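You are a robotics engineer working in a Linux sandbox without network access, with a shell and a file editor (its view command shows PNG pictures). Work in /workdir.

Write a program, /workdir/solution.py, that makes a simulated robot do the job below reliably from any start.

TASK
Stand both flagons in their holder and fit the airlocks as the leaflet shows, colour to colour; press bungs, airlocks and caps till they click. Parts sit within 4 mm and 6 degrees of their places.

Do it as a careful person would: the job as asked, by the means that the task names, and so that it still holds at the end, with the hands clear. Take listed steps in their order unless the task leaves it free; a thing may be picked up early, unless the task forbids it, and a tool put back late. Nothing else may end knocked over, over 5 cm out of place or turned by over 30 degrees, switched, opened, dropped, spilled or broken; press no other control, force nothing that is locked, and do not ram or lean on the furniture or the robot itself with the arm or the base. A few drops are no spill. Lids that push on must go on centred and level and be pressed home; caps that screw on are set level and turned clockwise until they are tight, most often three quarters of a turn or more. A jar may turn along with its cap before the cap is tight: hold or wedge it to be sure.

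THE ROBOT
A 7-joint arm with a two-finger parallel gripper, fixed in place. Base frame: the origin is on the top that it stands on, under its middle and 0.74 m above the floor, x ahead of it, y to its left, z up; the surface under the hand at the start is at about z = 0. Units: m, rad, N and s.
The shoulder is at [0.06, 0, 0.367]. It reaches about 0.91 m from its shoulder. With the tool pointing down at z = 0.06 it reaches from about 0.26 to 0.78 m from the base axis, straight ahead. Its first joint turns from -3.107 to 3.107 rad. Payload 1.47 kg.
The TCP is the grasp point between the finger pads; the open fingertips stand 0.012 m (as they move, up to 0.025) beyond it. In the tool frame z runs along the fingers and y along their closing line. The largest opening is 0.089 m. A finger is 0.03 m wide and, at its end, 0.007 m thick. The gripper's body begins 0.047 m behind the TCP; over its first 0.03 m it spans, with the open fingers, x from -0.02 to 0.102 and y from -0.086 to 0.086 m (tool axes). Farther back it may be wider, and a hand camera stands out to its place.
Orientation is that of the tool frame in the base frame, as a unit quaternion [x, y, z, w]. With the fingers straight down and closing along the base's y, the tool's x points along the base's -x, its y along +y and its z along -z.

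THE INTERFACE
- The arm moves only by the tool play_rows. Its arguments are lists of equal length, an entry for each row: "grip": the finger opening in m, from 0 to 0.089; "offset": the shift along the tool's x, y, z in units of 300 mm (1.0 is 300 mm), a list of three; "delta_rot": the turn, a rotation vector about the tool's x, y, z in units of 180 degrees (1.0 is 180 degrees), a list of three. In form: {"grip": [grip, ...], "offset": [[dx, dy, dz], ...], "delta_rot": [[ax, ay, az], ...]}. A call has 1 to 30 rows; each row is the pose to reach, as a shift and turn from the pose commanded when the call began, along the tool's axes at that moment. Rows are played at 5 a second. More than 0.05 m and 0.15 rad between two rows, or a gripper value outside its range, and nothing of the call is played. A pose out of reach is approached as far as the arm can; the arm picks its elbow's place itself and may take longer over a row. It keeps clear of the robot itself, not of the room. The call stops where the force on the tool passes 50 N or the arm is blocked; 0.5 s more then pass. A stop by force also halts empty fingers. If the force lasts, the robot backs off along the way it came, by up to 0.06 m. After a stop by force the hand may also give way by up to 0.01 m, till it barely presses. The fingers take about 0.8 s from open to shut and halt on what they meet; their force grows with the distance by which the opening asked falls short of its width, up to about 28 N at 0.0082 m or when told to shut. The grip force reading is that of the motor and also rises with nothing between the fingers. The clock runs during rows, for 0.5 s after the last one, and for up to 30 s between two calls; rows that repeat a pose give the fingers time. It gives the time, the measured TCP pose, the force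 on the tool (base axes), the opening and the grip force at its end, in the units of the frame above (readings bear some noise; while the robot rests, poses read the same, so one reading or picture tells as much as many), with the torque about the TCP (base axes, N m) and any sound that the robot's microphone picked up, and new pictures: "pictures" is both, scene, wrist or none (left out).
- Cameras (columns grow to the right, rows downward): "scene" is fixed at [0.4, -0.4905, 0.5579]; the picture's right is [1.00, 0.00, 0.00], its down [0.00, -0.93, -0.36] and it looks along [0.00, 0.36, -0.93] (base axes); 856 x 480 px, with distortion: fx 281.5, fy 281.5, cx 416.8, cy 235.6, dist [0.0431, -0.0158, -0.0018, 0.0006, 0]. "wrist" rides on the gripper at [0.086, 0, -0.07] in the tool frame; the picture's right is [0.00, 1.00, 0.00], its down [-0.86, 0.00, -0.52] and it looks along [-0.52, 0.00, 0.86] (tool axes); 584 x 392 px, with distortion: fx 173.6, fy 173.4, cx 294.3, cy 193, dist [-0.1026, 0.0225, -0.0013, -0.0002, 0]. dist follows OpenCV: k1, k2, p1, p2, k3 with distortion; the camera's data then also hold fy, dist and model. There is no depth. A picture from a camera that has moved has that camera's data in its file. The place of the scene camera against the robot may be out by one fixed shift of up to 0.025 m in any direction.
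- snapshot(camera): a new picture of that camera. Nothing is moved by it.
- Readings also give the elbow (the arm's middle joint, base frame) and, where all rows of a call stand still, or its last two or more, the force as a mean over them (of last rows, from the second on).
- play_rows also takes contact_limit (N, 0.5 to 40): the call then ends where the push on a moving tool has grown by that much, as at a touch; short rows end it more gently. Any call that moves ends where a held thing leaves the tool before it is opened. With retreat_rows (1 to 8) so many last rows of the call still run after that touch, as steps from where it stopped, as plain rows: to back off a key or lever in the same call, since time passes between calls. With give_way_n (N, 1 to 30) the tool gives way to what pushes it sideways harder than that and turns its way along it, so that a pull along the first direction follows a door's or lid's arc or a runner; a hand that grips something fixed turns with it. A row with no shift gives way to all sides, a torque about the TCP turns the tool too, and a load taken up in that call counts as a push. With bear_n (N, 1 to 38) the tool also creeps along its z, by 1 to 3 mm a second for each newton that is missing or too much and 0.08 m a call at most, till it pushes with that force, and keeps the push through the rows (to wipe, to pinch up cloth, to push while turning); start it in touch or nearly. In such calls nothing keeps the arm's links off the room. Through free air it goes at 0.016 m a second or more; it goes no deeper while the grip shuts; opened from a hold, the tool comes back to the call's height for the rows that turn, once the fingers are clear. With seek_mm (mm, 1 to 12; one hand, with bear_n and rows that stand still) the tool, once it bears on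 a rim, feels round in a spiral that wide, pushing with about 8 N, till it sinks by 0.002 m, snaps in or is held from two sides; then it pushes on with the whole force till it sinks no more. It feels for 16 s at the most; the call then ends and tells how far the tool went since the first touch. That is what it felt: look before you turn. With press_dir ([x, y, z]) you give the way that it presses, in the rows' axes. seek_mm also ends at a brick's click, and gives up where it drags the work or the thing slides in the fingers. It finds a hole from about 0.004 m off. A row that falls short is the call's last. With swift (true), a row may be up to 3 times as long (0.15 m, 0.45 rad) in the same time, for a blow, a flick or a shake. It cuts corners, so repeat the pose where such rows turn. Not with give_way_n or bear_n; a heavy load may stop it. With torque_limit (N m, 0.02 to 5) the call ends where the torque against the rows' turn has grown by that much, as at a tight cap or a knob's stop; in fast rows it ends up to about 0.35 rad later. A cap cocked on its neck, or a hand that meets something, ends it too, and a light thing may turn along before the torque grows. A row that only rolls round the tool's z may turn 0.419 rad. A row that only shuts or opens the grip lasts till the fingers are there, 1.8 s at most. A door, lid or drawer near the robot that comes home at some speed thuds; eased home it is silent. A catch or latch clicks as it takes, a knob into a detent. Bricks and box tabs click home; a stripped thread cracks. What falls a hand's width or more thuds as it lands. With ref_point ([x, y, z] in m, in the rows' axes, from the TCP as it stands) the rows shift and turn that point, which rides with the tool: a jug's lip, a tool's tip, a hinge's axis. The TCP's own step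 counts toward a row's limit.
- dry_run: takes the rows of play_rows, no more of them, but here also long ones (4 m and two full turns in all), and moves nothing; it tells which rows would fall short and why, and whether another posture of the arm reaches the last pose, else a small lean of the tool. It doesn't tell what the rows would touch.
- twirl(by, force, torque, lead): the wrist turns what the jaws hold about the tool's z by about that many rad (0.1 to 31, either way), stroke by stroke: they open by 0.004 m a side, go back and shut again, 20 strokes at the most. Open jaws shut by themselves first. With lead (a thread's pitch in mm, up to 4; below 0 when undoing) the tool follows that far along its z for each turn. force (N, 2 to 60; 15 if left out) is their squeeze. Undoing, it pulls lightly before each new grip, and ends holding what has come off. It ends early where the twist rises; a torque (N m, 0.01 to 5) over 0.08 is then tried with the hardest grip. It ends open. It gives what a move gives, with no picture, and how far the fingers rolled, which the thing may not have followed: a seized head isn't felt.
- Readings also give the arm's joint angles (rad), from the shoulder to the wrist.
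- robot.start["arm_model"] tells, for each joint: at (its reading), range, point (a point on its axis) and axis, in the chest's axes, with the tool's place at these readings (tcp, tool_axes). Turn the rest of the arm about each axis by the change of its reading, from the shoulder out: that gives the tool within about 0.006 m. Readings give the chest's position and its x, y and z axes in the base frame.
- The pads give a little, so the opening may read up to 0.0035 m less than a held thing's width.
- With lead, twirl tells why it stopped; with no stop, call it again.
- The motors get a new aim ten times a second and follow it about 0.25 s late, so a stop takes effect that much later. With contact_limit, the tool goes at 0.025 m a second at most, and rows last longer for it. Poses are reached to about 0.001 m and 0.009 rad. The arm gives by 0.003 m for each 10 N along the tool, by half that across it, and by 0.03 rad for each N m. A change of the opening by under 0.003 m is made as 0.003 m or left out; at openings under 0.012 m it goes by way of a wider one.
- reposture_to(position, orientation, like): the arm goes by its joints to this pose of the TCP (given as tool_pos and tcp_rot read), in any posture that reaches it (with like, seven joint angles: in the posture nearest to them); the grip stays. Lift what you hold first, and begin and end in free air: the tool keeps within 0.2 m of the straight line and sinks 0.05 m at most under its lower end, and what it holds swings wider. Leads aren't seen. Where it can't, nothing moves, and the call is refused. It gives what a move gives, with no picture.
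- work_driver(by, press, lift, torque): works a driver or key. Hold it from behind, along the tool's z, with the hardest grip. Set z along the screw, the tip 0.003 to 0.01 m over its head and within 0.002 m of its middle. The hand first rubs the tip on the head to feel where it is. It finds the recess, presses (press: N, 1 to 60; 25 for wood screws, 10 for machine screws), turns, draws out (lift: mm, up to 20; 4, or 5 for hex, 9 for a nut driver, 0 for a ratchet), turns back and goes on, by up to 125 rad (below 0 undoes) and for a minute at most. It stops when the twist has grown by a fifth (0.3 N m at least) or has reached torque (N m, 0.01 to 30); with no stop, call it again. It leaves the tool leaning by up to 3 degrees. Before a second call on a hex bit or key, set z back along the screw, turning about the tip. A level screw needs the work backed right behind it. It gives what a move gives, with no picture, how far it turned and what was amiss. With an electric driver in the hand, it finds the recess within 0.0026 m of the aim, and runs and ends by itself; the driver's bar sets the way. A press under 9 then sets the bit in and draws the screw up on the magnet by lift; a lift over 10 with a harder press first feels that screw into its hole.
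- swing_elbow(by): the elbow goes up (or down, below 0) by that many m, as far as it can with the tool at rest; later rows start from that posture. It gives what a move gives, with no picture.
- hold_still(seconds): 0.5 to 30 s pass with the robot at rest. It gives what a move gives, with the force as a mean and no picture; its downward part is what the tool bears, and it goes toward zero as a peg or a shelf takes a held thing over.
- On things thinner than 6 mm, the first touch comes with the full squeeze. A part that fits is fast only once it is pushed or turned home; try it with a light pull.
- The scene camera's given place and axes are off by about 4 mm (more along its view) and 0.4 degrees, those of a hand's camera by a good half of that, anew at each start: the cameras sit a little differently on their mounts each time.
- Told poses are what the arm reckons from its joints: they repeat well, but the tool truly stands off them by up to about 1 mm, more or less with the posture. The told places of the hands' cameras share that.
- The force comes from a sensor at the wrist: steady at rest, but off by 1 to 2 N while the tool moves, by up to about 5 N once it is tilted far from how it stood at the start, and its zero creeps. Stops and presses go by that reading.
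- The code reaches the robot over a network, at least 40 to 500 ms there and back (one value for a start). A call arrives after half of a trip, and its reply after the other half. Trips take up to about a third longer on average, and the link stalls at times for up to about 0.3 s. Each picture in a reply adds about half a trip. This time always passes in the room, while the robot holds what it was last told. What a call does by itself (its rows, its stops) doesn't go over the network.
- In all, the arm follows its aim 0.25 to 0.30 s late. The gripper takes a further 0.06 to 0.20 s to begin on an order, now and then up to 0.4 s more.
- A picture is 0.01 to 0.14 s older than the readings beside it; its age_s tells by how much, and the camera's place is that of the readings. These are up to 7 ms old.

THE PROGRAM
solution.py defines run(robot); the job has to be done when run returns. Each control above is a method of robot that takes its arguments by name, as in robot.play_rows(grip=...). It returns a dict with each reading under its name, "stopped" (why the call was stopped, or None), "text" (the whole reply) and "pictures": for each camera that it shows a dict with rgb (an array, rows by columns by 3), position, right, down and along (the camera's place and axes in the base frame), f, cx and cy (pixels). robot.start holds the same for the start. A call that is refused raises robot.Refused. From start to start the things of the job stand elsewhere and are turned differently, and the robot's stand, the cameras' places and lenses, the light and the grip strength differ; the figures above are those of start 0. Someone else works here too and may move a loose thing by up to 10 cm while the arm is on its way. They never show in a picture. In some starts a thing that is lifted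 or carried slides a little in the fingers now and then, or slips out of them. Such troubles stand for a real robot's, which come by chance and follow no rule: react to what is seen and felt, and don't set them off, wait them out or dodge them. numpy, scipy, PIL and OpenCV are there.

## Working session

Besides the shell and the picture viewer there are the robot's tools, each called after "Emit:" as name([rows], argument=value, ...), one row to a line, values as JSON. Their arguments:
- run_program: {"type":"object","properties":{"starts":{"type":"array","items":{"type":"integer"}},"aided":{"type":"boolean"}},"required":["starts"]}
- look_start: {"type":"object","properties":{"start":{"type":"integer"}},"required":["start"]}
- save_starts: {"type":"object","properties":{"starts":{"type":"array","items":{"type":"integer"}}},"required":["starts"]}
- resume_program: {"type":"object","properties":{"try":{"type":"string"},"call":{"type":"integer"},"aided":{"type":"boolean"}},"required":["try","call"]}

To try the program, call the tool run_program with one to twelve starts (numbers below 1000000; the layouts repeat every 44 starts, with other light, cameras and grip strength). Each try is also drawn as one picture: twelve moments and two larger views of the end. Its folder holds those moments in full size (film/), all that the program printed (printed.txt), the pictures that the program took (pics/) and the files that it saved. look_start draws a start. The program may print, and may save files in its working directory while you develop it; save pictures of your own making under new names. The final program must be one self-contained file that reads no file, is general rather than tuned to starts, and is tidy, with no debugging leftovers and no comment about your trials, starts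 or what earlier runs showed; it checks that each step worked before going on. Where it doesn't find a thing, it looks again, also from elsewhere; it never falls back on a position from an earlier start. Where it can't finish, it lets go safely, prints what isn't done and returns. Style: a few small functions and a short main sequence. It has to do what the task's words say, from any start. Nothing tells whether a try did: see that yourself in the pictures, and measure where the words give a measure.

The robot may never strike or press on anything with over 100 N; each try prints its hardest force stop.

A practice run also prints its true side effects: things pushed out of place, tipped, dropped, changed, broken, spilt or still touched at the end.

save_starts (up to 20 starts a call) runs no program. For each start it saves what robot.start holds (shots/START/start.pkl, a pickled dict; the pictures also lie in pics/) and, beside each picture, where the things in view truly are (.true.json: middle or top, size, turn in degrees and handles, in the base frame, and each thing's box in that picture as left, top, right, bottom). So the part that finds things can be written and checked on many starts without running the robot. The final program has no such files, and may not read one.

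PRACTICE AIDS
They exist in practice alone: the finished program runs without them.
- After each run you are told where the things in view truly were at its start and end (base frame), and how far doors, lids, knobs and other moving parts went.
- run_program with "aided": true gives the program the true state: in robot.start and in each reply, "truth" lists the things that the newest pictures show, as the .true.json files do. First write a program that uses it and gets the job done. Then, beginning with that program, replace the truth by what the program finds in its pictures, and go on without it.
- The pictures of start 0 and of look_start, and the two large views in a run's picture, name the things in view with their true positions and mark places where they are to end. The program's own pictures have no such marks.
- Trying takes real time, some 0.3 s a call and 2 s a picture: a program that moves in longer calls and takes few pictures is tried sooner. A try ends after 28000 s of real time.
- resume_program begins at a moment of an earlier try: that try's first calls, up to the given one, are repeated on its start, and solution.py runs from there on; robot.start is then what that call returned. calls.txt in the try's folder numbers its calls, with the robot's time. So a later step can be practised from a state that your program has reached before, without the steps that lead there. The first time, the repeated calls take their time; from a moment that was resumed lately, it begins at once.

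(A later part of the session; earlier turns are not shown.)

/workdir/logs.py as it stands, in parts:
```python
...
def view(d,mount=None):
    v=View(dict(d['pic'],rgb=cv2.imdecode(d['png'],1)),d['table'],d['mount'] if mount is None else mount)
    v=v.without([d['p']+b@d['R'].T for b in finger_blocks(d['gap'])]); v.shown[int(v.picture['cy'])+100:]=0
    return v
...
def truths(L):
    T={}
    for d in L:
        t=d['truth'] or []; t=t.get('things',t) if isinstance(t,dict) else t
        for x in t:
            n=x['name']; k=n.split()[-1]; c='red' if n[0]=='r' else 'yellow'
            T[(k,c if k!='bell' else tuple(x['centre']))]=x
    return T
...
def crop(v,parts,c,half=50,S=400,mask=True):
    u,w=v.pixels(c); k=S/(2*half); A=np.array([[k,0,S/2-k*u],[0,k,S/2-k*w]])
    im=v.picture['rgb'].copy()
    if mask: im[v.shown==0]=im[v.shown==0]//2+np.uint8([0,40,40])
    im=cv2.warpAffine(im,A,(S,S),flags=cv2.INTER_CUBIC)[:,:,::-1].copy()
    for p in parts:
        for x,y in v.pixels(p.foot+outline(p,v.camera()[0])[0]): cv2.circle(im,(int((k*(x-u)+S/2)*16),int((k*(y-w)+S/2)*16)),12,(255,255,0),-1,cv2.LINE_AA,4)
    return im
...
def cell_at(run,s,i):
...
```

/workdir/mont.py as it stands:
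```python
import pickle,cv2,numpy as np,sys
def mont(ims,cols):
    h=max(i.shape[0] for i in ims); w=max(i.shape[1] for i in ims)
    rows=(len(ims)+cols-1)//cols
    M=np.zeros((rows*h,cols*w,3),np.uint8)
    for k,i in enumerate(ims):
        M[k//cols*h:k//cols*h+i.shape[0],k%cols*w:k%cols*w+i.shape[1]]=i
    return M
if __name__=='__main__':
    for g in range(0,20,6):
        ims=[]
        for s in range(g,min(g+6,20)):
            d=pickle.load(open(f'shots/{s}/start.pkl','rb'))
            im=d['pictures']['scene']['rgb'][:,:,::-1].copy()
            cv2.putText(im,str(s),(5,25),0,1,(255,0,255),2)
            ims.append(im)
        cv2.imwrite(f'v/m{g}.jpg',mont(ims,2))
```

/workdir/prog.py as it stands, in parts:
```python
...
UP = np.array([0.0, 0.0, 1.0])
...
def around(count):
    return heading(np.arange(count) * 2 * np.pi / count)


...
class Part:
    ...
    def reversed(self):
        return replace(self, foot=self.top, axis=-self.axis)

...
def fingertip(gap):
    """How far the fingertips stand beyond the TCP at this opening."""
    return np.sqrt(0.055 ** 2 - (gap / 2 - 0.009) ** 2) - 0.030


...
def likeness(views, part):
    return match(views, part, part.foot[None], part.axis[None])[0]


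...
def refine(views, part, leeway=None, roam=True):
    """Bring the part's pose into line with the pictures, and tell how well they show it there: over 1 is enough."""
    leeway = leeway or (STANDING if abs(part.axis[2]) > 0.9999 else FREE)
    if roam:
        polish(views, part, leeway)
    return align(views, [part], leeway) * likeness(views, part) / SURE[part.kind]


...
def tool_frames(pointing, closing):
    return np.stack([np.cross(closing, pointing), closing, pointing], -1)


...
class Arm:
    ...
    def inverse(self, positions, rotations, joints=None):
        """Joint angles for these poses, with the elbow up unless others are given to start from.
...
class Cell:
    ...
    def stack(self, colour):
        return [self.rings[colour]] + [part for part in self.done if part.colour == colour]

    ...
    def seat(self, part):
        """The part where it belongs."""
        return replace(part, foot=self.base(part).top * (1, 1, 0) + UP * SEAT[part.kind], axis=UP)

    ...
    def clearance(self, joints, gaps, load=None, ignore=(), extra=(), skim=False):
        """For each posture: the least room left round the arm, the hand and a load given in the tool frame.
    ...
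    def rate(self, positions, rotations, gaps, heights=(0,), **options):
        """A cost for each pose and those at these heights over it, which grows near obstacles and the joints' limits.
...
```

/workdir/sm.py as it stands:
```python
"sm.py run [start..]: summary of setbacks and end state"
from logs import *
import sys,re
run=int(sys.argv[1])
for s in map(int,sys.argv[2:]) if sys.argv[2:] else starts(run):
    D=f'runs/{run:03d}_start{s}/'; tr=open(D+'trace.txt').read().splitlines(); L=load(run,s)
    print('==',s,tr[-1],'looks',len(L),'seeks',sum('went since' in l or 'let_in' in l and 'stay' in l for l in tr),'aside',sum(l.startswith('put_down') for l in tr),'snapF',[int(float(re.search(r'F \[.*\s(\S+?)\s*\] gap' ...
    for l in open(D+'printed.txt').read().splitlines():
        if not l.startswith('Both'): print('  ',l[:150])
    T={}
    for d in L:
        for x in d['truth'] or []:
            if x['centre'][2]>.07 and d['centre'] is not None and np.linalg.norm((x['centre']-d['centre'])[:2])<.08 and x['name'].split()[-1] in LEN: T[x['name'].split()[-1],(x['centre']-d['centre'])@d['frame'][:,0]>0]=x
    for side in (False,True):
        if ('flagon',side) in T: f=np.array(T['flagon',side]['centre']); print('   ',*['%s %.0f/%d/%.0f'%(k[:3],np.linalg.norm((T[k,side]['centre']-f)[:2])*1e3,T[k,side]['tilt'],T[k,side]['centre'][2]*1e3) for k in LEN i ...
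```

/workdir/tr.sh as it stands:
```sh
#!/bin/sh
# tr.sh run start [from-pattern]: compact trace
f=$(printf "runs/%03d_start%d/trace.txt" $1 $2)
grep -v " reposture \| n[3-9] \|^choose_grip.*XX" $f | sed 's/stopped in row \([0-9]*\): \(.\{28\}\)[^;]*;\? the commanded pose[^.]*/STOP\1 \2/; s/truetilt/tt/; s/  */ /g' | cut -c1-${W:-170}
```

Emit:
run_program(starts=[3,23,25,15,22,24,27,42,9,2], aided=true)

```text
start 3: the program ran to its end; ended at 639 s after 291 calls; force stops 0; side effects: none; picture: runs/027_start3/film.png
truly, at the start (base frame, m): flower brew flagon middle [0.281, 0.182, 0.068], turned -112.0 degrees; airlock bell middle [0.559, -0.329, 0.016], turned -53.0 degrees; root brew flagon middle [0.453, -0.324, 0.068], turned 13.0 degrees; airlock bell middle [0.22, -0.036, 0.016], turned 50.0 degrees; yellow bung middle [0.458, -0.065, 0.014], turned 147.0 degrees; yellow airlock middle [0.171, -0.079, 0.017], turned 110.0 degrees; yellow airlock cap middle [0.41, -0.507, 0.006], turned -31.0 degrees; red bung middle [0.332, -0.059, 0.014], turned 35.0 degrees; red airlock middle [0.145, -0.26, 0.017], turned 99.0 degrees; red airlock cap middle [0.335, -0.443, 0.006], turned 26.0 degrees
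truly, at the end (base frame, m): flower brew flagon middle [0.374, -0.222, 0.08], turned 174.0 degrees; airlock bell middle [0.559, -0.329, 0.016], turned -53.0 degrees; root brew flagon middle [0.286, -0.135, 0.08], turned -32.0 degrees; airlock bell middle [0.22, -0.036, 0.016], turned 50.0 degrees; yellow bung middle [0.374, -0.222, 0.147], turned 117.0 degrees; yellow airlock middle [0.374, -0.222, 0.177], turned 117.0 degrees; yellow airlock cap middle [0.41, -0.507, 0.006], turned -31.0 degrees; red bung middle [0.286, -0.135, 0.147], turned -26.0 degrees; red airlock middle [0.286, -0.134, 0.178], turned 30.0 degrees; red airlock cap middle [0.335, -0.443, 0.006], turned 26.0 degrees; airlock block middle [0.242, -0.267, 0.017], turned 135.0 degrees
Setback: there is no clear way for the arm.
Setback: there is no clear way for the arm.
Setback: there is no clear way for the arm.
Setback: there is no clear way for the arm.
Setback: there is no clear way for the arm.
Setback: there is no clear way for the arm.
Setback: there is no clear way for the arm.
Setback: there is no clear way for the arm.
Stopped after too many setbacks. Not done: red airlock, yellow bell, red bell, yellow cap, red cap

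start 23: the program ran to its end; ended at 809 s after 420 calls; force stops 0; side effects: none; picture: runs/027_start23/film.png
truly, at the start (base frame, m): flower brew flagon middle [0.678, -0.459, 0.068], turned -159.0 degrees; airlock bell middle [0.179, -0.186, 0.016], turned -97.0 degrees; root brew flagon middle [0.352, 0.042, 0.068], turned 60.0 degrees; airlock bell middle [0.386, -0.189, 0.016], turned 78.0 degrees; yellow bung middle [0.384, 0.205, 0.014], turned 66.0 degrees; yellow airlock middle [0.523, -0.119, 0.029], turned -37.0 degrees; yellow airlock cap middle [0.316, -0.156, 0.006], turned -12.0 degrees; red bung middle [0.357, -0.308, 0.014], turned -132.0 degrees; red airlock middle [0.48, 0.06, 0.017], turned 32.0 degrees; red airlock cap middle [0.469, -0.233, 0.006], turned 179.0 degrees; airlock block middle [0.571, -0.052, 0.017], turned -45.0 degrees; airlock leaflet middle [0.771, 0.016, 0.133], turned -39.0 degrees; leaf blotter middle [0.244, 0.162, 0.016], turned 45.0 degrees; short slatted rest middle [0.214, 0.192, 0.007], turned -45.0 degrees
truly, at the end (base frame, m): flower brew flagon middle [0.437, -0.096, 0.08], turned -118.0 degrees; airlock bell middle [0.436, -0.095, 0.196], turned -109.0 degrees; root brew flagon middle [0.526, -0.185, 0.08], turned 148.0 degrees; airlock bell middle [0.525, -0.186, 0.196], turned 119.0 degrees; yellow bung middle [0.437, -0.096, 0.147], turned -27.0 degrees; yellow airlock middle [0.437, -0.096, 0.177], turned -99.0 degrees; yellow airlock cap middle [0.437, -0.096, 0.212], turned -27.0 degrees; red bung middle [0.526, -0.185, 0.147], turned -89.0 degrees; red airlock middle [0.526, -0.185, 0.177], turned -115.0 degrees; red airlock cap middle [0.526, -0.185, 0.212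], turned -178.0 degrees; airlock block middle [0.571, -0.052, 0.017], turned -45.0 degrees; airlock leaflet middle [0.771, 0.016, 0.133], turned -39.0 degrees
Setback: the arm was stopped on its way (the held thing left the tool; the commanded pose is now the measured one).
Setback: the arm was stopped on its way (the held thing left the tool; the commanded pose is now the measured one).
Setback: the red flagon does not sit in its place.
Both flagons stand in the holder with their airlocks fitted.

start 25: the program ran to its end; ended at 603 s after 265 calls; force stops 0; side effects: none; picture: runs/027_start25/film.png
truly, at the start (base frame, m): flower brew flagon middle [0.812, 0.235, 0.068], turned -6.0 degrees; airlock bell middle [0.449, 0.418, 0.016], turned -76.0 degrees; root brew flagon middle [0.258, 0.235, 0.068], turned 116.0 degrees; airlock bell middle [0.73, 0.398, 0.016], turned 75.0 degrees; yellow bung middle [0.357, 0.274, 0.014], turned 149.0 degrees; yellow airlock middle [0.82, 0.156, 0.017], turned 169.0 degrees; yellow airlock cap middle [0.442, 0.081, 0.006], turned 134.0 degrees; red bung middle [0.721, 0.085, 0.014], turned 154.0 degrees; red airlock middle [0.449, 0.343, 0.016], turned 55.0 degrees; red airlock cap middle [0.541, 0.091, 0.006], turned 37.0 degrees; leaf blotter middle [0.158, 0.287, 0.016], turned 90.0 degrees; short slatted rest middle [0.115, 0.287, 0.007], turned 0.0 degrees; corrugated card middle [0.072, 0.287, 0.016], turned 90.0 degrees; airlock block middle [0.54, 0.367, 0.017], turned 0.0 degrees; wing nut middle [-0.055, 0.342, 0.009], turned 15.0 degrees
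truly, at the end (base frame, m): flower brew flagon middle [0.479, 0.242, 0.08], turned 28.0 degrees; airlock bell middle [0.449, 0.418, 0.016], turned -76.0 degrees; root brew flagon middle [0.603, 0.242, 0.08], turned 105.0 degrees; airlock bell middle [0.73, 0.398, 0.016], turned 75.0 degrees; yellow bung middle [0.479, 0.242, 0.147], turned 119.0 degrees; yellow airlock middle [0.995, 0.228, 0.017], turned 59.0 degrees; yellow airlock cap middle [0.442, 0.081, 0.006], turned 134.0 degrees; red bung middle [0.603, 0.242, 0.147], turned 168.0 degrees; red airlock middle [0.299, 0.382, 0.016], turned 60.0 degrees; red airlock cap middle [0.541, 0.091, 0.006], turned 37.0 degrees; airlock block middle [0.54, 0.367, 0.017], turned 0.0 degrees
Setback: the arm was stopped on its way (the held thing left the tool; the commanded pose is now the measured one).
Setback: there is no room to take the yellow airlock.
Setback: there is no room to take the yellow airlock.
Setback: there is no room to take the yellow airlock.
Setback: there is no room to take the yellow airlock.
Setback: there is no room to take the yellow airlock.
Setback: there is no room to take the yellow airlock.
Setback: there is no room to take the yellow airlock.
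Stopped after too many setbacks. Not done: yellow airlock, red airlock, yellow bell, red bell, yellow cap, red cap

start 15: the program ran to its end; ended at 548 s after 242 calls; force stops 0; side effects: none; picture: runs/027_start15/film.png
truly, at the start (base frame, m): flower brew flagon middle [0.294, 0.258, 0.068], turned -103.0 degrees; airlock bell middle [0.379, 0.561, 0.016], turned -148.0 degrees; root brew flagon middle [0.106, 0.535, 0.068], turned 177.0 degrees; airlock bell middle [0.381, 0.304, 0.016], turned 41.0 degrees; yellow bung middle [0.126, 0.631, 0.014], turned 135.0 degrees; yellow airlock middle [0.268, 0.409, 0.049], turned 142.0 degrees; yellow airlock cap middle [0.323, 0.718, 0.006], turned 71.0 degrees; red bung middle [0.101, 0.307, 0.014], turned 18.0 degrees; red airlock middle [0.255, 0.655, 0.017], turned 42.0 degrees; red airlock cap middle [0.186, 0.231, 0.006], turned -116.0 degrees
truly, at the end (base frame, m): flower brew flagon middle [0.241, 0.523, 0.08], turned -43.0 degrees; airlock bell middle [0.379, 0.561, 0.016], turned -148.0 degrees; root brew flagon middle [0.241, 0.397, 0.08], turned 147.0 degrees; airlock bell middle [0.381, 0.304, 0.016], turned 41.0 degrees; yellow bung middle [0.241, 0.523, 0.147], turned 105.0 degrees; yellow airlock middle [0.311, 0.394, 0.017], turned 149.0 degrees; yellow airlock cap middle [0.323, 0.718, 0.006], turned 71.0 degrees; red bung middle [0.241, 0.397, 0.147], turned -28.0 degrees; red airlock middle [0.345, 0.118, 0.017], turned -29.0 degrees; red airlock cap middle [0.186, 0.231, 0.006], turned -116.0 degrees; airlock block middle [0.367, 0.46, 0.017], turned -90.0 degrees; airlock leaflet middle [0.545, 0.34, 0.133], turned -83.0 degrees
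Setback: there is no room to take the yellow airlock.
Setback: there is no room to take the yellow airlock.
Setback: there is no room to take the yellow airlock.
Setback: there is no room to take the yellow airlock.
Setback: there is no room to take the yellow airlock.
Setback: there is no room to take the yellow airlock.
Setback: there is no room to take the yellow airlock.
Setback: there is no room to take the yellow airlock.
Stopped after too many setbacks. Not done: yellow airlock, red airlock, yellow bell, red bell, yellow cap, red cap

start 22: the program ran to its end; ended at 763 s after 367 calls; force stops 0; side effects: none; picture: runs/027_start22/film.png
truly, at the start (base frame, m): flower brew flagon middle [0.198, -0.201, 0.068], turned 98.0 degrees; airlock bell middle [0.098, -0.714, 0.016], turned 121.0 degrees; root brew flagon middle [0.067, -0.59, 0.068], turned 1.0 degrees; airlock bell middle [0.326, -0.28, 0.016], turned 173.0 degrees; yellow bung middle [0.412, -0.58, 0.014], turned -45.0 degrees; yellow airlock middle [0.035, -0.366, 0.017], turned -122.0 degrees; yellow airlock cap middle [0.319, -0.475, 0.006], turned -130.0 degrees; red bung middle [0.324, -0.186, 0.014], turned 127.0 degrees; red airlock middle [0.272, -0.688, 0.017], turned -66.0 degrees; red airlock cap middle [0.102, -0.275, 0.006], turned 106.0 degrees; airlock leaflet middle [-0.121, -0.41, 0.133], turned 90.0 degrees; airlock block middle [0.083, -0.431, 0.017], turned 89.0 degrees
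truly, at the end (base frame, m): flower brew flagon middle [0.208, -0.473, 0.08], turned 24.0 degrees; root brew flagon middle [0.208, -0.348, 0.08], turned -13.0 degrees; airlock bell middle [0.205, -0.471, 0.196], turned 173.0 degrees; yellow bung middle [0.208, -0.473, 0.147], turned 15.0 degrees; yellow airlock middle [0.208, -0.473, 0.177], turned 21.0 degrees; yellow airlock cap middle [0.208, -0.473, 0.212], turned -145.0 degrees; red bung middle [0.208, -0.348, 0.147], turned 75.0 degrees; red airlock middle [0.208, -0.348, 0.177], turned -135.0 degrees; red airlock cap middle [0.208, -0.348, 0.212], turned 77.0 degrees; airlock block middle [0.083, -0.431, 0.017], turned 89.0 degrees; airlock leaflet middle [-0.121, -0.41, 0.133], turned 90.0 degrees
Setback: the yellow bung did not come up (stopped in row 5: the held thing left the tool; the commanded pose is now the measured one).
Both flagons stand in the holder with their airlocks fitted.

start 24: the program ran to its end; ended at 699 s after 362 calls; force stops 0; side effects: none; picture: runs/027_start24/film.png
truly, at the start (base frame, m): flower brew flagon middle [0.132, -0.262, 0.068], turned 56.0 degrees; airlock bell middle [0.283, -0.716, 0.016], turned 154.0 degrees; root brew flagon middle [0.1, -0.681, 0.068], turned -162.0 degrees; airlock bell middle [0.299, -0.466, 0.016], turned 73.0 degrees; yellow bung middle [0.218, -0.681, 0.014], turned 59.0 degrees; yellow airlock middle [0.3, -0.354, 0.017], turned 28.0 degrees; yellow airlock cap middle [0.393, -0.478, 0.006], turned -133.0 degrees; red bung middle [0.354, -0.266, 0.014], turned 69.0 degrees; red airlock middle [0.116, -0.432, 0.017], turned 107.0 degrees; red airlock cap middle [0.28, -0.313, 0.006], turned -6.0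 degrees; airlock leaflet middle [-0.106, -0.514, 0.133], turned 97.0 degrees; airlock block middle [0.1, -0.524, 0.017], turned 76.0 degrees
truly, at the end (base frame, m): flower brew flagon middle [0.209, -0.523, 0.08], turned -4.0 degrees; airlock bell middle [0.209, -0.521, 0.196], turned 105.0 degrees; root brew flagon middle [0.207, -0.399, 0.08], turned 153.0 degrees; yellow bung middle [0.209, -0.523, 0.147], turned 14.0 degrees; yellow airlock middle [0.209, -0.523, 0.177], turned -179.0 degrees; yellow airlock cap middle [0.209, -0.523, 0.212], turned -164.0 degrees; red bung middle [0.207, -0.399, 0.147], turned 70.0 degrees; red airlock middle [0.207, -0.399, 0.177], turned 166.0 degrees; red airlock cap middle [0.207, -0.399, 0.212], turned -21.0 degrees; airlock block middle [0.1, -0.524, 0.017], turned 76.0 degrees; airlock leaflet middle [-0.106, -0.514, 0.133], turned 97.0 degrees
Both flagons stand in the holder with their airlocks fitted.

start 27: the program ran to its end; ended at 587 s after 308 calls; force stops 0; side effects: none; picture: runs/027_start27/film.png
truly, at the start (base frame, m): flower brew flagon middle [0.19, -0.126, 0.068], turned 113.0 degrees; airlock bell middle [0.299, -0.414, 0.016], turned 16.0 degrees; root brew flagon middle [0.149, -0.621, 0.068], turned -57.0 degrees; airlock bell middle [0.031, -0.248, 0.016], turned 144.0 degrees; yellow bung middle [0.395, -0.575, 0.014], turned -84.0 degrees; yellow airlock middle [0.18, -0.554, 0.017], turned 94.0 degrees; yellow airlock cap middle [0.023, -0.475, 0.006], turned 177.0 degrees; red bung middle [0.381, -0.258, 0.014], turned -44.0 degrees; red airlock middle [0.148, -0.255, 0.027], turned -131.0 degrees; red airlock cap middle [0.089, -0.468, 0.006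], turned 126.0 degrees; airlock block middle [0.083, -0.36, 0.017], turned 90.0 degrees
truly, at the end (base frame, m): flower brew flagon middle [0.209, -0.422, 0.08], turned 158.0 degrees; root brew flagon middle [0.208, -0.297, 0.08], turned 17.0 degrees; yellow bung middle [0.209, -0.422, 0.147], turned -101.0 degrees; yellow airlock cap middle [0.209, -0.422, 0.212], turned -138.0 degrees; red bung middle [0.208, -0.297, 0.147], turned -45.0 degrees; red airlock middle [0.208, -0.297, 0.177], turned 1.0 degrees; red airlock cap middle [0.208, -0.297, 0.212], turned 111.0 degrees; airlock block middle [0.083, -0.36, 0.017], turned 90.0 degrees; airlock leaflet middle [-0.121, -0.36, 0.133], turned 90.0 degrees
Both flagons stand in the holder with their airlocks fitted.

start 42: the program ran to its end; ended at 1289 s after 599 calls; force stops 0; side effects: none; picture: runs/027_start42/film.png
truly, at the start (base frame, m): flower brew flagon middle [0.378, -0.043, 0.068], turned -41.0 degrees; airlock bell middle [0.468, -0.143, 0.016], turned 129.0 degrees; root brew flagon middle [0.346, -0.423, 0.068], turned 155.0 degrees; airlock bell middle [0.202, -0.02, 0.016], turned 105.0 degrees; yellow bung middle [0.585, -0.282, 0.014], turned -161.0 degrees; yellow airlock middle [0.471, -0.251, 0.017], turned 125.0 degrees; yellow airlock cap middle [0.403, -0.332, 0.006], turned 55.0 degrees; red bung middle [0.309, 0.062, 0.014], turned 35.0 degrees; red airlock middle [0.372, -0.222, 0.033], turned 93.0 degrees; red airlock cap middle [0.162, -0.279, 0.006], turned 41.0 degrees
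truly, at the end (base frame, m): flower brew flagon middle [0.375, -0.223, 0.08], turned -86.0 degrees; airlock bell middle [0.468, -0.143, 0.016], turned 129.0 degrees; root brew flagon middle [0.287, -0.135, 0.08], turned 148.0 degrees; airlock bell middle [0.202, -0.02, 0.016], turned 105.0 degrees; yellow bung middle [0.375, -0.223, 0.147], turned 160.0 degrees; yellow airlock middle [0.375, -0.223, 0.177], turned 75.0 degrees; red bung middle [0.287, -0.135, 0.147], turned 21.0 degrees; red airlock middle [0.287, -0.135, 0.178], turned -69.0 degrees; red airlock cap middle [0.162, -0.279, 0.006], turned 41.0 degrees; airlock block middle [0.242, -0.267, 0.017], turned 135.0 degrees; airlock leaflet middle [0.109, -0.438, 0.133], turned 135.0 degrees
Setback: the red flagon did not come up (stopped in row 5: the held thing left the tool; the commanded pose is now the measured one).
Setback: the red flagon is not in sight.
Setback: the red flagon is not in sight.
Setback: the red flagon is not in sight.
Setback: the red flagon does not sit in its place.
Setback: there is no clear way for the arm.
Setback: the red airlock is not in sight.
Setback: the red airlock is not in sight.
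Setback: the red airlock is not in sight.
Setback: the red airlock is not in sight.
Setback: the red airlock is not in sight.
Setback: the red airlock is not in sight.
Setback: the red airlock is not in sight.
Stopped after too many setbacks. Not done: red airlock, yellow bell, red bell, yellow cap, red cap

start 9: the program ran to its end; ended at 707 s after 354 calls; force stops 0; side effects: none; picture: runs/027_start9/film.png
truly, at the start (base frame, m): flower brew flagon middle [0.192, -0.111, 0.068], turned 53.0 degrees; airlock bell middle [0.116, -0.732, 0.016], turned -60.0 degrees; root brew flagon middle [-0.008, -0.713, 0.068], turned 3.0 degrees; airlock bell middle [0.28, -0.531, 0.016], turned -106.0 degrees; yellow bung middle [0.091, -0.449, 0.014], turned -8.0 degrees; yellow airlock middle [0.014, -0.581, 0.017], turned 52.0 degrees; yellow airlock cap middle [0.123, -0.623, 0.006], turned -56.0 degrees; red bung middle [0.226, -0.375, 0.014], turned 82.0 degrees; red airlock middle [0.134, -0.292, 0.017], turned 114.0 degrees; red airlock cap middle [0.258, -0.283, 0.006], turned 162.0 degrees; airlock leaflet middle [-0.162, -0.509, 0.133], turned 89.0 degrees; airlock block middle [0.033, -0.46, 0.017], turned 90.0 degrees
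truly, at the end (base frame, m): flower brew flagon middle [0.158, -0.521, 0.08], turned -65.0 degrees; airlock bell middle [0.157, -0.398, 0.196], turned 15.0 degrees; root brew flagon middle [0.157, -0.397, 0.08], turned -42.0 degrees; yellow bung middle [0.158, -0.521, 0.147], turned -7.0 degrees; yellow airlock middle [0.158, -0.521, 0.177], turned 14.0 degrees; yellow airlock cap middle [0.158, -0.521, 0.212], turned -26.0 degrees; red bung middle [0.157, -0.397, 0.147], turned 67.0 degrees; red airlock middle [0.157, -0.397, 0.177], turned 46.0 degrees; red airlock cap middle [0.157, -0.397, 0.212], turned 147.0 degrees; airlock block middle [0.033, -0.46, 0.017], turned 90.0 degrees; airlock leaflet middle [-0.162, -0.509, 0.133], turned 89.0 degrees
Setback: the red flagon does not sit in its place.
Setback: the red flagon does not sit in its place.
Both flagons stand in the holder with their airlocks fitted.

start 2: the program ran to its end; ended at 654 s after 353 calls; force stops 0; side effects: none; picture: runs/027_start2/film.png
truly, at the start (base frame, m): flower brew flagon middle [0.206, -0.244, 0.068], turned 70.0 degrees; airlock bell middle [0.193, -0.763, 0.016], turned -107.0 degrees; root brew flagon middle [0.347, -0.618, 0.068], turned 49.0 degrees; airlock bell middle [0.241, -0.129, 0.016], turned 11.0 degrees; yellow bung middle [0.311, -0.386, 0.014], turned -54.0 degrees; yellow airlock middle [0.314, -0.231, 0.017], turned 134.0 degrees; yellow airlock cap middle [0.21, -0.653, 0.006], turned -66.0 degrees; red bung middle [0.13, -0.339, 0.014], turned -118.0 degrees; red airlock middle [0.297, -0.3, 0.017], turned -100.0 degrees; red airlock cap middle [0.057, -0.305, 0.006], turned -54.0 degrees; airlock leaflet middle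 [-0.101, -0.471, 0.133], turned 92.0 degrees; airlock block middle [0.083, -0.46, 0.017], turned 90.0 degrees
truly, at the end (base frame, m): flower brew flagon middle [0.207, -0.522, 0.08], turned 100.0 degrees; root brew flagon middle [0.208, -0.399, 0.08], turned 21.0 degrees; yellow bung middle [0.207, -0.522, 0.147], turned -54.0 degrees; yellow airlock cap middle [0.207, -0.522, 0.212], turned -21.0 degrees; red bung middle [0.208, -0.399, 0.147], turned -103.0 degrees; red airlock middle [0.208, -0.399, 0.177], turned -160.0 degrees; red airlock cap middle [0.208, -0.399, 0.212], turned 4.0 degrees; airlock block middle [0.083, -0.46, 0.017], turned 90.0 degrees; airlock leaflet middle [-0.101, -0.471, 0.133], turned 92.0 degrees
Setback: the red flagon is not where it was.
Both flagons stand in the holder with their airlocks fitted.
```

```bash
cd /workdir && python3 sm.py 27 | cut -c1-170 | awk '!s[$0]++ || /^==/ || /^    /'
```

```text
== 2 real 939 cpu 85 looks 65 seeks 3 aside 1 snapF [21, 29, 4, 21, 16, 20]
   Setback: the red flagon is not where it was.
    fla 0/0/80 bun 0/0/147 air 0/0/177 bel 3/0/196 cap 0/0/212
    fla 0/0/80 bun 0/0/147 air 0/0/177 bel 3/0/196 cap 0/0/212
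== 3 real 893 cpu 92 looks 61 seeks 4 aside 1 snapF [22, 19, 27]
   Setback: there is no clear way for the arm.
   Stopped after too many setbacks. Not done: red airlock, yellow bell, red bell, yellow cap, red cap
    fla 0/0/80 bun 0/0/147 air 0/0/177
    fla 0/0/80 bun 0/0/147 air 1/0/178
== 9 real 980 cpu 92 looks 69 seeks 6 aside 0 snapF [25, 16, 18, 31, 23, 16]
   Setback: the red flagon does not sit in its place.
    fla 0/0/80 bun 0/0/147 air 0/0/177 bel 1/0/196 cap 0/0/212
    fla 0/0/80 bun 0/0/147 air 0/0/177 bel 1/0/196 cap 0/0/212
== 15 real 822 cpu 160 looks 61 seeks 1 aside 1 snapF [33, 19]
   Setback: there is no room to take the yellow airlock.
   Stopped after too many setbacks. Not done: yellow airlock, red airlock, yellow bell, red bell, yellow cap, red cap
    fla 0/0/80 bun 0/0/147
    fla 0/0/80 bun 0/0/147
== 22 real 1067 cpu 98 looks 69 seeks 7 aside 1 snapF [23, 32, 18, 23, 23, 20]
   Setback: the yellow bung did not come up (stopped in row 5: the held thing left the tool; the commanded pose is now the measured one).
    fla 0/0/80 bun 0/0/147 air 0/0/177 bel 4/0/196 cap 0/0/212
    fla 0/0/80 bun 0/0/147 air 0/0/177 bel 1/0/196 cap 0/0/212
== 23 real 1142 cpu 127 looks 83 seeks 7 aside 1 snapF [14, 22, 29, 17, 23, 22]
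   Setback: the arm was stopped on its way (the held thing left the tool; the commanded pose is now the measured one).
    fla 0/0/80 bun 0/0/147 air 0/0/177 bel 1/0/196 cap 0/0/212
    fla 0/0/80 bun 0/0/147 air 0/0/177 bel 1/0/196 cap 0/0/212
== 24 real 1003 cpu 92 looks 65 seeks 5 aside 2 snapF [24, 14, 23, 24, 22, 21]
    fla 0/0/80 bun 0/0/147 air 0/0/177 bel 2/0/196 cap 0/0/212
    fla 0/0/80 bun 0/0/147 air 0/0/177 bel 1/0/196 cap 0/0/212
== 25 real 839 cpu 120 looks 63 seeks 5 aside 1 snapF [18, 17]
    fla 0/0/80 bun 0/0/147
    fla 0/0/80 bun 0/0/147
== 27 real 854 cpu 71 looks 55 seeks 4 aside 0 snapF [15, 27, 28, 30, 24, 19]
    fla 0/0/80 bun 0/0/147 air 0/0/177 bel 3/0/196 cap 0/0/212
    fla 0/0/80 bun 0/0/147 air 0/0/177 bel 1/0/196 cap 0/0/212
== 42 real 1553 cpu 236 looks 148 seeks 5 aside 2 snapF [26, 21, 31]
   Setback: the red flagon did not come up (stopped in row 5: the held thing left the tool; the commanded pose is now the measured one).
   Setback: the red flagon is not in sight.
   Setback: the red airlock is not in sight.
    fla 0/0/80 bun 0/0/147 air 0/0/177
    fla 0/0/80 bun 0/0/147 air 0/0/178
```

```bash
cd /workdir && ./tr.sh 27 3 | grep -n "red airlock" | head; ./tr.sh 27 3 | tail -n 75 | head -50
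```

```text
50:choose_grip red airlock lean 90 flip 1 low 0.04 play 0.01 cost 10.5
231:choose_grip red airlock lean 90 flip 1 low 0.04 play 0.01 cost 10.6
232:choose_grip red airlock lean 90 flip 1 low 0.04 play 0.01 cost 10.6
235:refine red airlock n1 4.0 foot [ 140.2 -221.9 16.6] tilt 89.1 err [-0. 1.5 0.2] tt 90
236:refine red airlock n1 4.1 foot [ 140.2 -221.9 16.7] tilt 89.2 err [-0. 1.5 0.2] tt 90
239:refine red airlock n1 3.9 foot [ 139.7 -221.9 16.7] tilt 89.2 err [-0.4 1.4 0.2] tt 90
240:refine red airlock n1 3.9 foot [ 139.7 -221.8 16.5] tilt 88.9 err [-0.4 1.5 0.1] tt 90
244:pick red airlock ok
254:insert red airlock ok
261:align red airlock 0.47 [ 285.1 -135.4 142.2]
align red airlock 0.47 [ 285.1 -135.4 142.2]
align red airlock 0.47 [ 285.5 -135.4 142.6]
align red airlock 0.40 [ 287.8 -136.5 143.2]
align red airlock 0.38 [ 284.3 -134.3 140. ]
search red airlock ok [ 284.3 -134.3 140. ] [0. 0. 1.] err [-1.7 -0.3 -1. ] tt 0
!! press there is no clear way for the arm
!! fit there is no clear way for the arm
 227 shift let_go p [ 303.4 -178.7 394.9] F [ 1.2 -1.3 0.1] gap 47.5 
LOOK 43 look_at look_round
LOOK 44 look_at look_round
LOOK 45 look_at look_round
align red airlock 0.61 [ 285.6 -135. 142.4]
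align red airlock 0.61 [ 285.6 -135. 142.5]
align red airlock 0.60 [ 285.6 -135. 142.6]
align red airlock 0.33 [ 285.6 -135. 140. ]
search red airlock ok [ 285.6 -135. 140. ] [-0. -0. 1.] err [-0.4 -1. -1. ] tt 0
!! press there is no clear way for the arm
!! fit there is no clear way for the arm
 240 shift let_go p [ 284.5 -183. 395.1] F [ 1.2 -1. -0.1] gap 47.5 
LOOK 46 look_at look_round
LOOK 47 look_at look_round
LOOK 48 look_at look_round
align red airlock 0.58 [ 285.1 -134.9 141.9]
align red airlock 0.57 [ 285. -135. 142.]
align red airlock 0.57 [ 285. -135. 142.1]
align red airlock 0.38 [ 284.9 -135.1 140. ]
search red airlock ok [ 284.9 -135.1 140. ] [-0. -0. 1.] err [-1.1 -1.1 -1. ] tt 0
!! press there is no clear way for the arm
!! fit there is no clear way for the arm
 250 shift let_go p [ 285.1 -225. 373.8] F [ 1.7 -1.1 -0.5] gap 47.5 
LOOK 49 look_at look_round
LOOK 50 look_at look_round
LOOK 51 look_at look_round
align red airlock 0.58 [ 285.3 -135.5 142.3]
align red airlock 0.58 [ 285.3 -135.4 142.4]
align red airlock 0.57 [ 285.4 -135.4 142.5]
align red airlock 0.41 [ 285.1 -135.5 140. ]
search red airlock ok [ 285.1 -135.5 140. ] [-0. -0. 1.] err [-0.9 -1.5 -1. ] tt 0
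!! press there is no clear way for the arm
!! fit there is no clear way for the arm
 259 shift let_go p [ 284.7 -183.3 395.2] F [ 1.2 -0.8 -0.3] gap 47.5 
LOOK 52 look_at look_round
LOOK 53 look_at look_round
LOOK 54 look_at look_round
align red airlock 0.46 [ 285.5 -134.2 142.3]
align red airlock 0.46 [ 285.3 -134.8 142.5]
align red airlock 0.45 [ 285.2 -134.8 142.6]
align red airlock 0.34 [ 285.6 -135.3 140. ]
search red airlock ok [ 285.6 -135.3 140. ] [ 0. -0. 1.] err [-0.4 -1.3 -1. ] tt 0
!! press there is no clear way for the arm
```

```bash
cd /workdir && cat > t5.py <<'E'
from logs import *
cell,L=cell_at(27,3,-1); arm=cell.arm; p=cell.parts[5]; gap=.022
print(arm.low,arm.high)
rot = tool_frames(np.tile(-UP, (24, 1)), around(24))
for h in (0,.04):
    pos = np.tile(cell.seat(p).top + UP * (fingertip(gap)+h), (24, 1))
    J,s=arm.inverse(pos,rot); print(h,s.round(2)); print(J[0]); print(cell.clearance(J,[gap,.047],ignore=cell.stack('red')+[p],skim=True).round(3))
    print(cell.clearance(J,[.047]).round(3))
J,C=cell.rate(np.tile(cell.seat(p).top + UP * fingertip(gap), (24, 1)), rot, [gap, arm.gap], (0, 0.04), ignore=cell.stack(p.colour) + [p]); print(C)
E
timeout 200 python3 t5.py
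```

```text
[-3.054 -2.025 -3.054  0.6   -3.054 -1.658 -3.054] [3.054 2.059 3.054 3.159 3.054 3.107 3.054]
0 [ 0.19  0.19  0.19  0.06 -0.17  0.09  0.19  0.19  0.19  0.19  0.19  0.19  0.19  0.19  0.19  0.19  0.19  0.19  0.19  0.19  0.19  0.19  0.19  0.19]
[-0.539 -0.638  0.     2.866 -0.     0.913 -2.11 ]
[0.004 0.004 0.004 0.004 0.004 0.004 0.004 0.004 0.004 0.004 0.004 0.004 0.004 0.004 0.004 0.004 0.004 0.004 0.004 0.004 0.004 0.004 0.004 0.004]
[0.004 0.004 0.004 0.004 0.004 0.004 0.004 0.004 0.004 0.004 0.004 0.004 0.004 0.004 0.004 0.004 0.004 0.004 0.004 0.004 0.004 0.004 0.004 0.004]
0.04 [ 0.27  0.27  0.27  0.06 -0.17  0.09  0.27  0.27  0.27  0.27  0.27  0.27  0.27  0.27  0.27  0.27  0.27  0.27  0.27  0.27  0.27  0.27  0.27  0.27]
[-0.539 -0.71   0.     2.785 -0.     1.066 -2.11 ]
[-0.007 -0.007 -0.007 -0.007 -0.007 -0.007 -0.007 -0.007 -0.007 -0.007 -0.007 -0.007 -0.007 -0.007 -0.007 -0.007 -0.007 -0.007 -0.007 -0.007 -0.007 -0.007 -0.007 -0.007]
[-0.007 -0.007 -0.007 -0.007 -0.007 -0.007 -0.007 -0.007 -0.007 -0.007 -0.007 -0.007 -0.007 -0.007 -0.007 -0.007 -0.007 -0.007 -0.007 -0.007 -0.007 -0.007 -0.007 -0.007]
[inf inf inf inf inf inf inf inf inf inf inf inf inf inf inf inf inf inf inf inf inf inf inf inf]
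```

```bash
cd /workdir && W=150 ./tr.sh 27 25 | grep -v "^LOOK" | awk '/pick red bung ok/{f=1} f' | sed -n '22,62p'; echo; W=150 ./tr.sh 27 15 | grep -v "^LOOK" | sed -n '1,60p'
```

```text
 151 shift press p [604.4 242.6 185.2] F [-3.2 -1.4 17.2] gap 22.4 heard: snap
 152 shift press p [604.5 242.9 191.4] F [-0.1 0. -0.4] gap 21.7 
 153 shift press p [604.6 242.7 231.4] F [ 0. 0. -0.6] gap 21.7 
press red bung ok
align red bung 0.89 [603.8 242.2 133. ]
inspect red bung ok [603.8 242.2 133. ] [-0. 0. 1.] err [ 0.8 0.2 -0.5] tt 0
choose_grip yellow airlock none
choose_grip yellow airlock lean 60 flip 1 low 0.002 play 0.022 cost 1.5
choose_grip yellow airlock lean 60 flip 1 low 0.002 play 0.022 cost 1.5
choose_grip yellow airlock lean 60 flip 1 low 0.002 play 0.022 cost 1.5
 155 stay grip p [604.7 242.8 231.2] F [ 0. -0.1 -0.5] gap 55.7 
refine yellow airlock n1 3.9 foot [783.5 164.1 17.7] tilt 90.0 err [-0.3 0.6 0.7] tt 90
refine yellow airlock n1 3.9 foot [783.5 164.1 17.7] tilt 90.0 err [-0.3 0.6 0.7] tt 90
 159 shift close_in p [828.8 154.6 67.3] F [-0.1 0. 0. ] gap 55.7 
refine yellow airlock n1 4.3 foot [783.6 164.2 17.7] tilt 90.0 err [-0.1 0.7 0.7] tt 90
refine yellow airlock n1 4.3 foot [783.6 164.2 17.7] tilt 90.0 err [-0.1 0.7 0.7] tt 90
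 161 shift close_in p [830.4 154.7 32.5] F [ 0. 0. -0.1] gap 55.7 
 162 stay grip p [830.2 154.6 32.2] F [0. 0.1 0.2] gap 34.0 
 163 shift pick p [830. 154.7 82. ] F [-0.1 -0.4 -0.4] gap 34.0 
pick yellow airlock ok
choose_grip yellow airlock lean 90 flip -1 low 0.04 play 0.022 cost 1.1
choose_grip yellow airlock lean 90 flip 1 low 0.04 play 0.022 cost 1.2
choose_grip yellow airlock lean 60 flip 1 low 0.04 play 0.022 cost 0.4
choose_grip yellow airlock lean 75 flip 1 low 0.04 play 0.022 cost 0.5
choose_grip yellow airlock lean 60 flip 1 low 0.04 play 0.022 cost 0.4
choose_grip yellow airlock lean 60 flip 1 low 0.04 play 0.022 cost 3.0
choose_grip yellow airlock lean 75 flip -1 low 0.04 play 0.022 cost 2.6
choose_grip yellow airlock lean 90 flip -1 low 0.04 play 0.022 cost 1.9
choose_grip yellow airlock lean 60 flip 1 low 0.04 play 0.022 cost 2.1
choose_grip yellow airlock lean 60 flip 1 low 0.04 play 0.022 cost 2.1
choose_grip yellow airlock lean 60 flip 1 low 0.04 play 0.022 cost 1.1
choose_grip yellow airlock lean 60 flip 1 low 0.04 play 0.022 cost 0.6
!! put_down the arm was stopped on its way (the held thing left the tool; the commanded pose is now the measured one)
!! fit the arm was stopped on its way (the held thing left the tool; the commanded pose is now the measured one)
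 165 shift let_go p [744.1 259.9 217.2] F [ 0. -0.2 -0.3] gap 0.0 
 166 stay grip p [744.1 259.9 217. ] F [ 0.1 -0.2 -0.4] gap 14.1 
 167 shift release p [744.5 260.1 267.1] F [-0.1 -0.1 -0.1] gap 14.1 
refine yellow airlock n11 3.4 foot [962.2 247.2 17.7] tilt 90.2 err [-1.1 -0. 0.6] tt 90
search yellow airlock ok [962.2 247.2 17.7] [ 0.9 -0.5 -0. ] err [-1.1 -0. 0.6] tt 90
choose_grip yellow airlock none
choose_grip yellow airlock none

 1 shift find_holder p [-26.8 460.2 379.6] F [ 0.4 0.4 -0.3] gap 88.9 
choose_grip yellow bung lean 0 flip 1 low 0.016 play 0.022 cost 0.2
choose_grip red bung lean 15 flip -1 low 0.016 play 0.022 cost 0.6
choose_grip red airlock none
choose_grip red airlock lean 90 flip 1 low -0.004 play 0.022 cost 1.2
choose_grip red airlock lean 90 flip 1 low -0.004 play 0.022 cost 1.2
choose_grip red airlock lean 90 flip 1 low -0.004 play 0.022 cost 1.2
 25 stay grip p [261.6 416.9 265.6] F [ 0.1 -0.1 -0.1] gap 35.7 
refine red airlock n1 4.2 foot [230.2 682.4 17. ] tilt 89.3 err [-0.4 -0.4 0.5] tt 90
refine red airlock n1 4.2 foot [230.1 682.4 17.1] tilt 89.4 err [-0.4 -0.4 0.5] tt 90
 29 shift close_in p [229.3 667.1 71.8] F [-0.1 -0.1 0.1] gap 35.7 
refine red airlock n1 4.3 foot [230. 682.9 17. ] tilt 89.3 err [-0.5 0.2 0.5] tt 90
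refine red airlock n1 4.3 foot [230. 682.9 17. ] tilt 89.3 err [-0.5 0.2 0.5] tt 90
 31 shift close_in p [233.7 671.9 38.2] F [0.1 0. 0.1] gap 35.7 
 32 stay grip p [233.7 671.7 38. ] F [ 0.1 -0.2 0.1] gap 14.3 
 33 shift pick p [226.7 664.5 85.9] F [ 0.4 0.2 -0.7] gap 14.3 
pick red airlock ok
choose_grip red airlock lean 75 flip 1 low 0.04 play 0.022 cost 1.1
choose_grip red airlock lean 75 flip 1 low 0.04 play 0.022 cost 0.5
choose_grip red airlock lean 60 flip 1 low 0.04 play 0.022 cost 2.3
choose_grip red airlock lean 90 flip -1 low 0.04 play 0.022 cost 1.3
choose_grip red airlock lean 90 flip -1 low 0.04 play 0.022 cost 1.5
choose_grip red airlock lean 90 flip -1 low 0.04 play 0.022 cost 1.7
choose_grip red airlock lean 60 flip 1 low 0.04 play 0.022 cost 2.5
choose_grip red airlock lean 90 flip -1 low 0.04 play 0.022 cost 2.1
choose_grip red airlock lean 60 flip 1 low 0.04 play 0.022 cost 2.3
choose_grip red airlock lean 60 flip 1 low 0.04 play 0.022 cost 1.4
choose_grip red airlock lean 60 flip 1 low 0.04 play 0.022 cost 0.5
choose_grip red airlock lean 60 flip 1 low 0.04 play 0.022 cost 0.4
 37 shift put_down p [354.4 144. 39. ] F [0.2 0. 0.3] gap 14.3 STOP27 the force on the tool change
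 38 stay grip p [353.5 142.7 38.7] F [ 0.2 -0.1 0. ] gap 28.0 
 39 shift release p [353.1 141.6 88.8] F [ 0.2 -0.1 -0.2] gap 28.0 
put_down ok
search red airlock ok [362.7 150.8 17.2] [-0.5 -0.9 0. ] err [-0.3 0.4 0.3] tt 90
choose_grip yellow bell lean 0 flip 1 low 0.02 play 0.022 cost 0.1
choose_grip red bell lean 0 flip 1 low 0.02 play 0.022 cost 1.2
choose_grip red cap lean 30 flip -1 low 0.002 play 0.022 cost 0.6
choose_grip yellow flagon lean 0 flip 1 low 0.108 play 0.022 cost 0.5
choose_grip yellow flagon lean 0 flip 1 low 0.108 play 0.022 cost 0.5
 49 stay grip p [332.6 136.3 208.4] F [0.1 0. 0. ] gap 61.9 
refine yellow flagon n1 3.2 foot [293.3 259.2 0. ] tilt 0.0 err [-0.7 1.2 -0.5] tt 0
refine yellow flagon n1 3.2 foot [293.3 259.2 -0. ] tilt 0.0 err [-0.7 1.2 -0.5] tt 0
 52 shift close_in p [293.4 259.1 166.7] F [0.1 0.1 0.1] gap 61.9 
refine yellow flagon n1 2.6 foot [293.7 259.3 -0. ] tilt 0.0 err [-0.3 1.3 -0.5] tt 0
refine yellow flagon n1 2.6 foot [293.7 259.4 -0. ] tilt 0.0 err [-0.3 1.4 -0.5] tt 0
 54 shift close_in p [293.5 259.3 131.6] F [0.1 0. 0.1] gap 61.9 
 55 stay grip p [293.7 259.2 132.3] F [ 0.9 -0.2 0. ] gap 38.5 
 56 shift pick p [293.6 259.6 182.2] F [ 0.2 -0.1 -5. ] gap 38.5 
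pick yellow flagon ok
sight_load [242.3 521.2 67.2] [-0.2 0.2 57.3] err [-0.9 0.4 1.7] tt 1
align yellow ring 0.68 [241.3 521.8 12. ]
sight_mouth [241.3 521.8 12. ] 
 60 shift bring p [240.3 522.6 165.8] F [ 0.2 -0.2 -4.7] gap 38.5 
 61 shift let_in p [240.3 522.9 144.1] F [ 0.3 -0.1 -3. ] gap 38.5 STOP30 the force on the tool change
 62 stay grip p [240.3 522.9 144.1] F [ 0.1 -0.2 -0.1] gap 52.2 
 63 shift release p [241. 522.7 194.6] F [ 0.2 -0.2 -0.2] gap 52.2 
insert yellow flagon ok
align yellow flagon 0.49 [239.6 522.5 12. ]
inspect yellow flagon ok [239.6 522.5 12. ] [-0. -0. 1.] err [-1.4 -0.5 -0.5] tt 0
choose_grip red flagon lean 0 flip 1 low 0.108 play 0.022 cost 0.1
```

```bash
cd /workdir && cat show.py zoom.py; cat > t6.py <<'E'
from logs import *
import prog
cell,L=cell_at(27,15,9); 
for p in cell.parts: print(p,p.foot,p.axis)
print([d['tag'] for d in L[:10]])
V=[view(d,L[9]['mount']) for d in L[1:9]]
T=truths(L[:9]); x=T['airlock','yellow']; print(x)
p=Part('airlock','yellow',np.array(x['centre'])-UP*.037,UP)
print(likeness(V,p)); q=replace(p); print(refine(V,q),q.foot,q.axis)
q=p.reversed(); print(likeness(V,q),refine(V,q),q.foot,q.axis)
cv2.imwrite('v/a.jpg',mont([crop(v,[],p.heart,45,300) for v in V],4))
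E
timeout 250 python3 t6.py
```

```text
"show.py run start idx... : looks with overlays of known parts / held"
from logs import *
import sys
run,s=int(sys.argv[1]),int(sys.argv[2]); L=load(run,s); ims=[]
for i in map(int,sys.argv[3:]):
    d=L[i]; v=view(d); P=[Part(**p) for p in d['parts'] if p['foot'] is not None]
    if d['held']: P.append(Part(**d['held']).moved(d['p'],d['R']))
    im=v.picture['rgb'].copy(); k=1.4
    im=cv2.resize(im[:330,:,::-1],None,fx=k,fy=k,interpolation=cv2.INTER_CUBIC)
    for p in P:
        try: O=v.pixels(p.foot+outline(p,v.camera()[0])[0][::2])
        except Exception: continue
        for x,y in O: cv2.circle(im,(int(((x+.5)*k-.5)*16),int(((y+.5)*k-.5)*16)),10,(255,255,0),-1,cv2.LINE_AA,4)
    cv2.putText(im,f"{i} {d['tag'][0]}",(5,20),0,.6,(255,0,255),2); ims.append(im)
cv2.imwrite('v/a.jpg',mont(ims,2),[cv2.IMWRITE_JPEG_QUALITY,90])
"zoom.py run start idx... : crops around current part with overlays"
from logs import *
import sys
def current(d):
    if d['held']: return Part(**d['held']).moved(d['p'],d['R'])
    P=[Part(**p) for p in d['parts'] if p['foot'] is not None]
    return min(P,key=lambda p:np.linalg.norm(p.top-d['p']))
if __name__=='__main__':
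    run,s=int(sys.argv[1]),int(sys.argv[2]); L=load(run,s); ims=[]
    for i in map(int,sys.argv[3:]):
        d=L[i]; v=view(d); p=current(d); im=crop(v,[p],p.heart,85,510); cv2.putText(im,f"{i} {d['tag'][0]}",(5,20),0,.6,(255,0,255),2); ims.append(im)
    cv2.imwrite('v/a.jpg',mont(ims,3),[cv2.IMWRITE_JPEG_QUALITY,90])
yellow flagon [0.293 0.258 0.   ] [0. 0. 1.]
red flagon [ 0.106  0.535 -0.   ] [0. 0. 1.]
yellow bung [ 0.125  0.631 -0.   ] [0. 0. 1.]
red bung [ 0.1    0.307 -0.   ] [0. 0. 1.]
yellow airlock None None
red airlock [0.23  0.683 0.017] [ 0.662 -0.749  0.012]
yellow bell [ 0.38   0.304 -0.   ] [0. 0. 1.]
red bell [0.378 0.561 0.   ] [0. 0. 1.]
yellow cap [0.322 0.718 0.   ] [0. 0. 1.]
red cap [0.185 0.231 0.   ] [0. 0. 1.]
[['find_holder', 'survey', 'persist'], ['look_at', 'look_round', 'overview'], ['look_at', 'look_round', 'overview'], ['look_at', 'look_round', 'overview'], ['look_at', 'look_round', 'overview'], ['look_at', 'look_round', 'overview'], ['look_at', 'look_round', 'overview'], ['look_at', 'look_round', 'overview'], ['look_at', 'look_round', 'overview'], ['close_in', 'pick', 'set_aside']]
{'name': 'yellow airlock', 'centre': [0.268, 0.409, 0.049], 'size': [0.034, 0.034, 0.074], 'yaw': 142.0, 'tilt': 0, 'foot_top_z': [0.012, 0.086]}
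0.7096038203474938
2.2509761358108094 [0.267 0.409 0.012] [-0.  0.  1.]
0.3523167487779263 0.1548488021244908 [0.259 0.419 0.086] [-0.  0. -1.]
```

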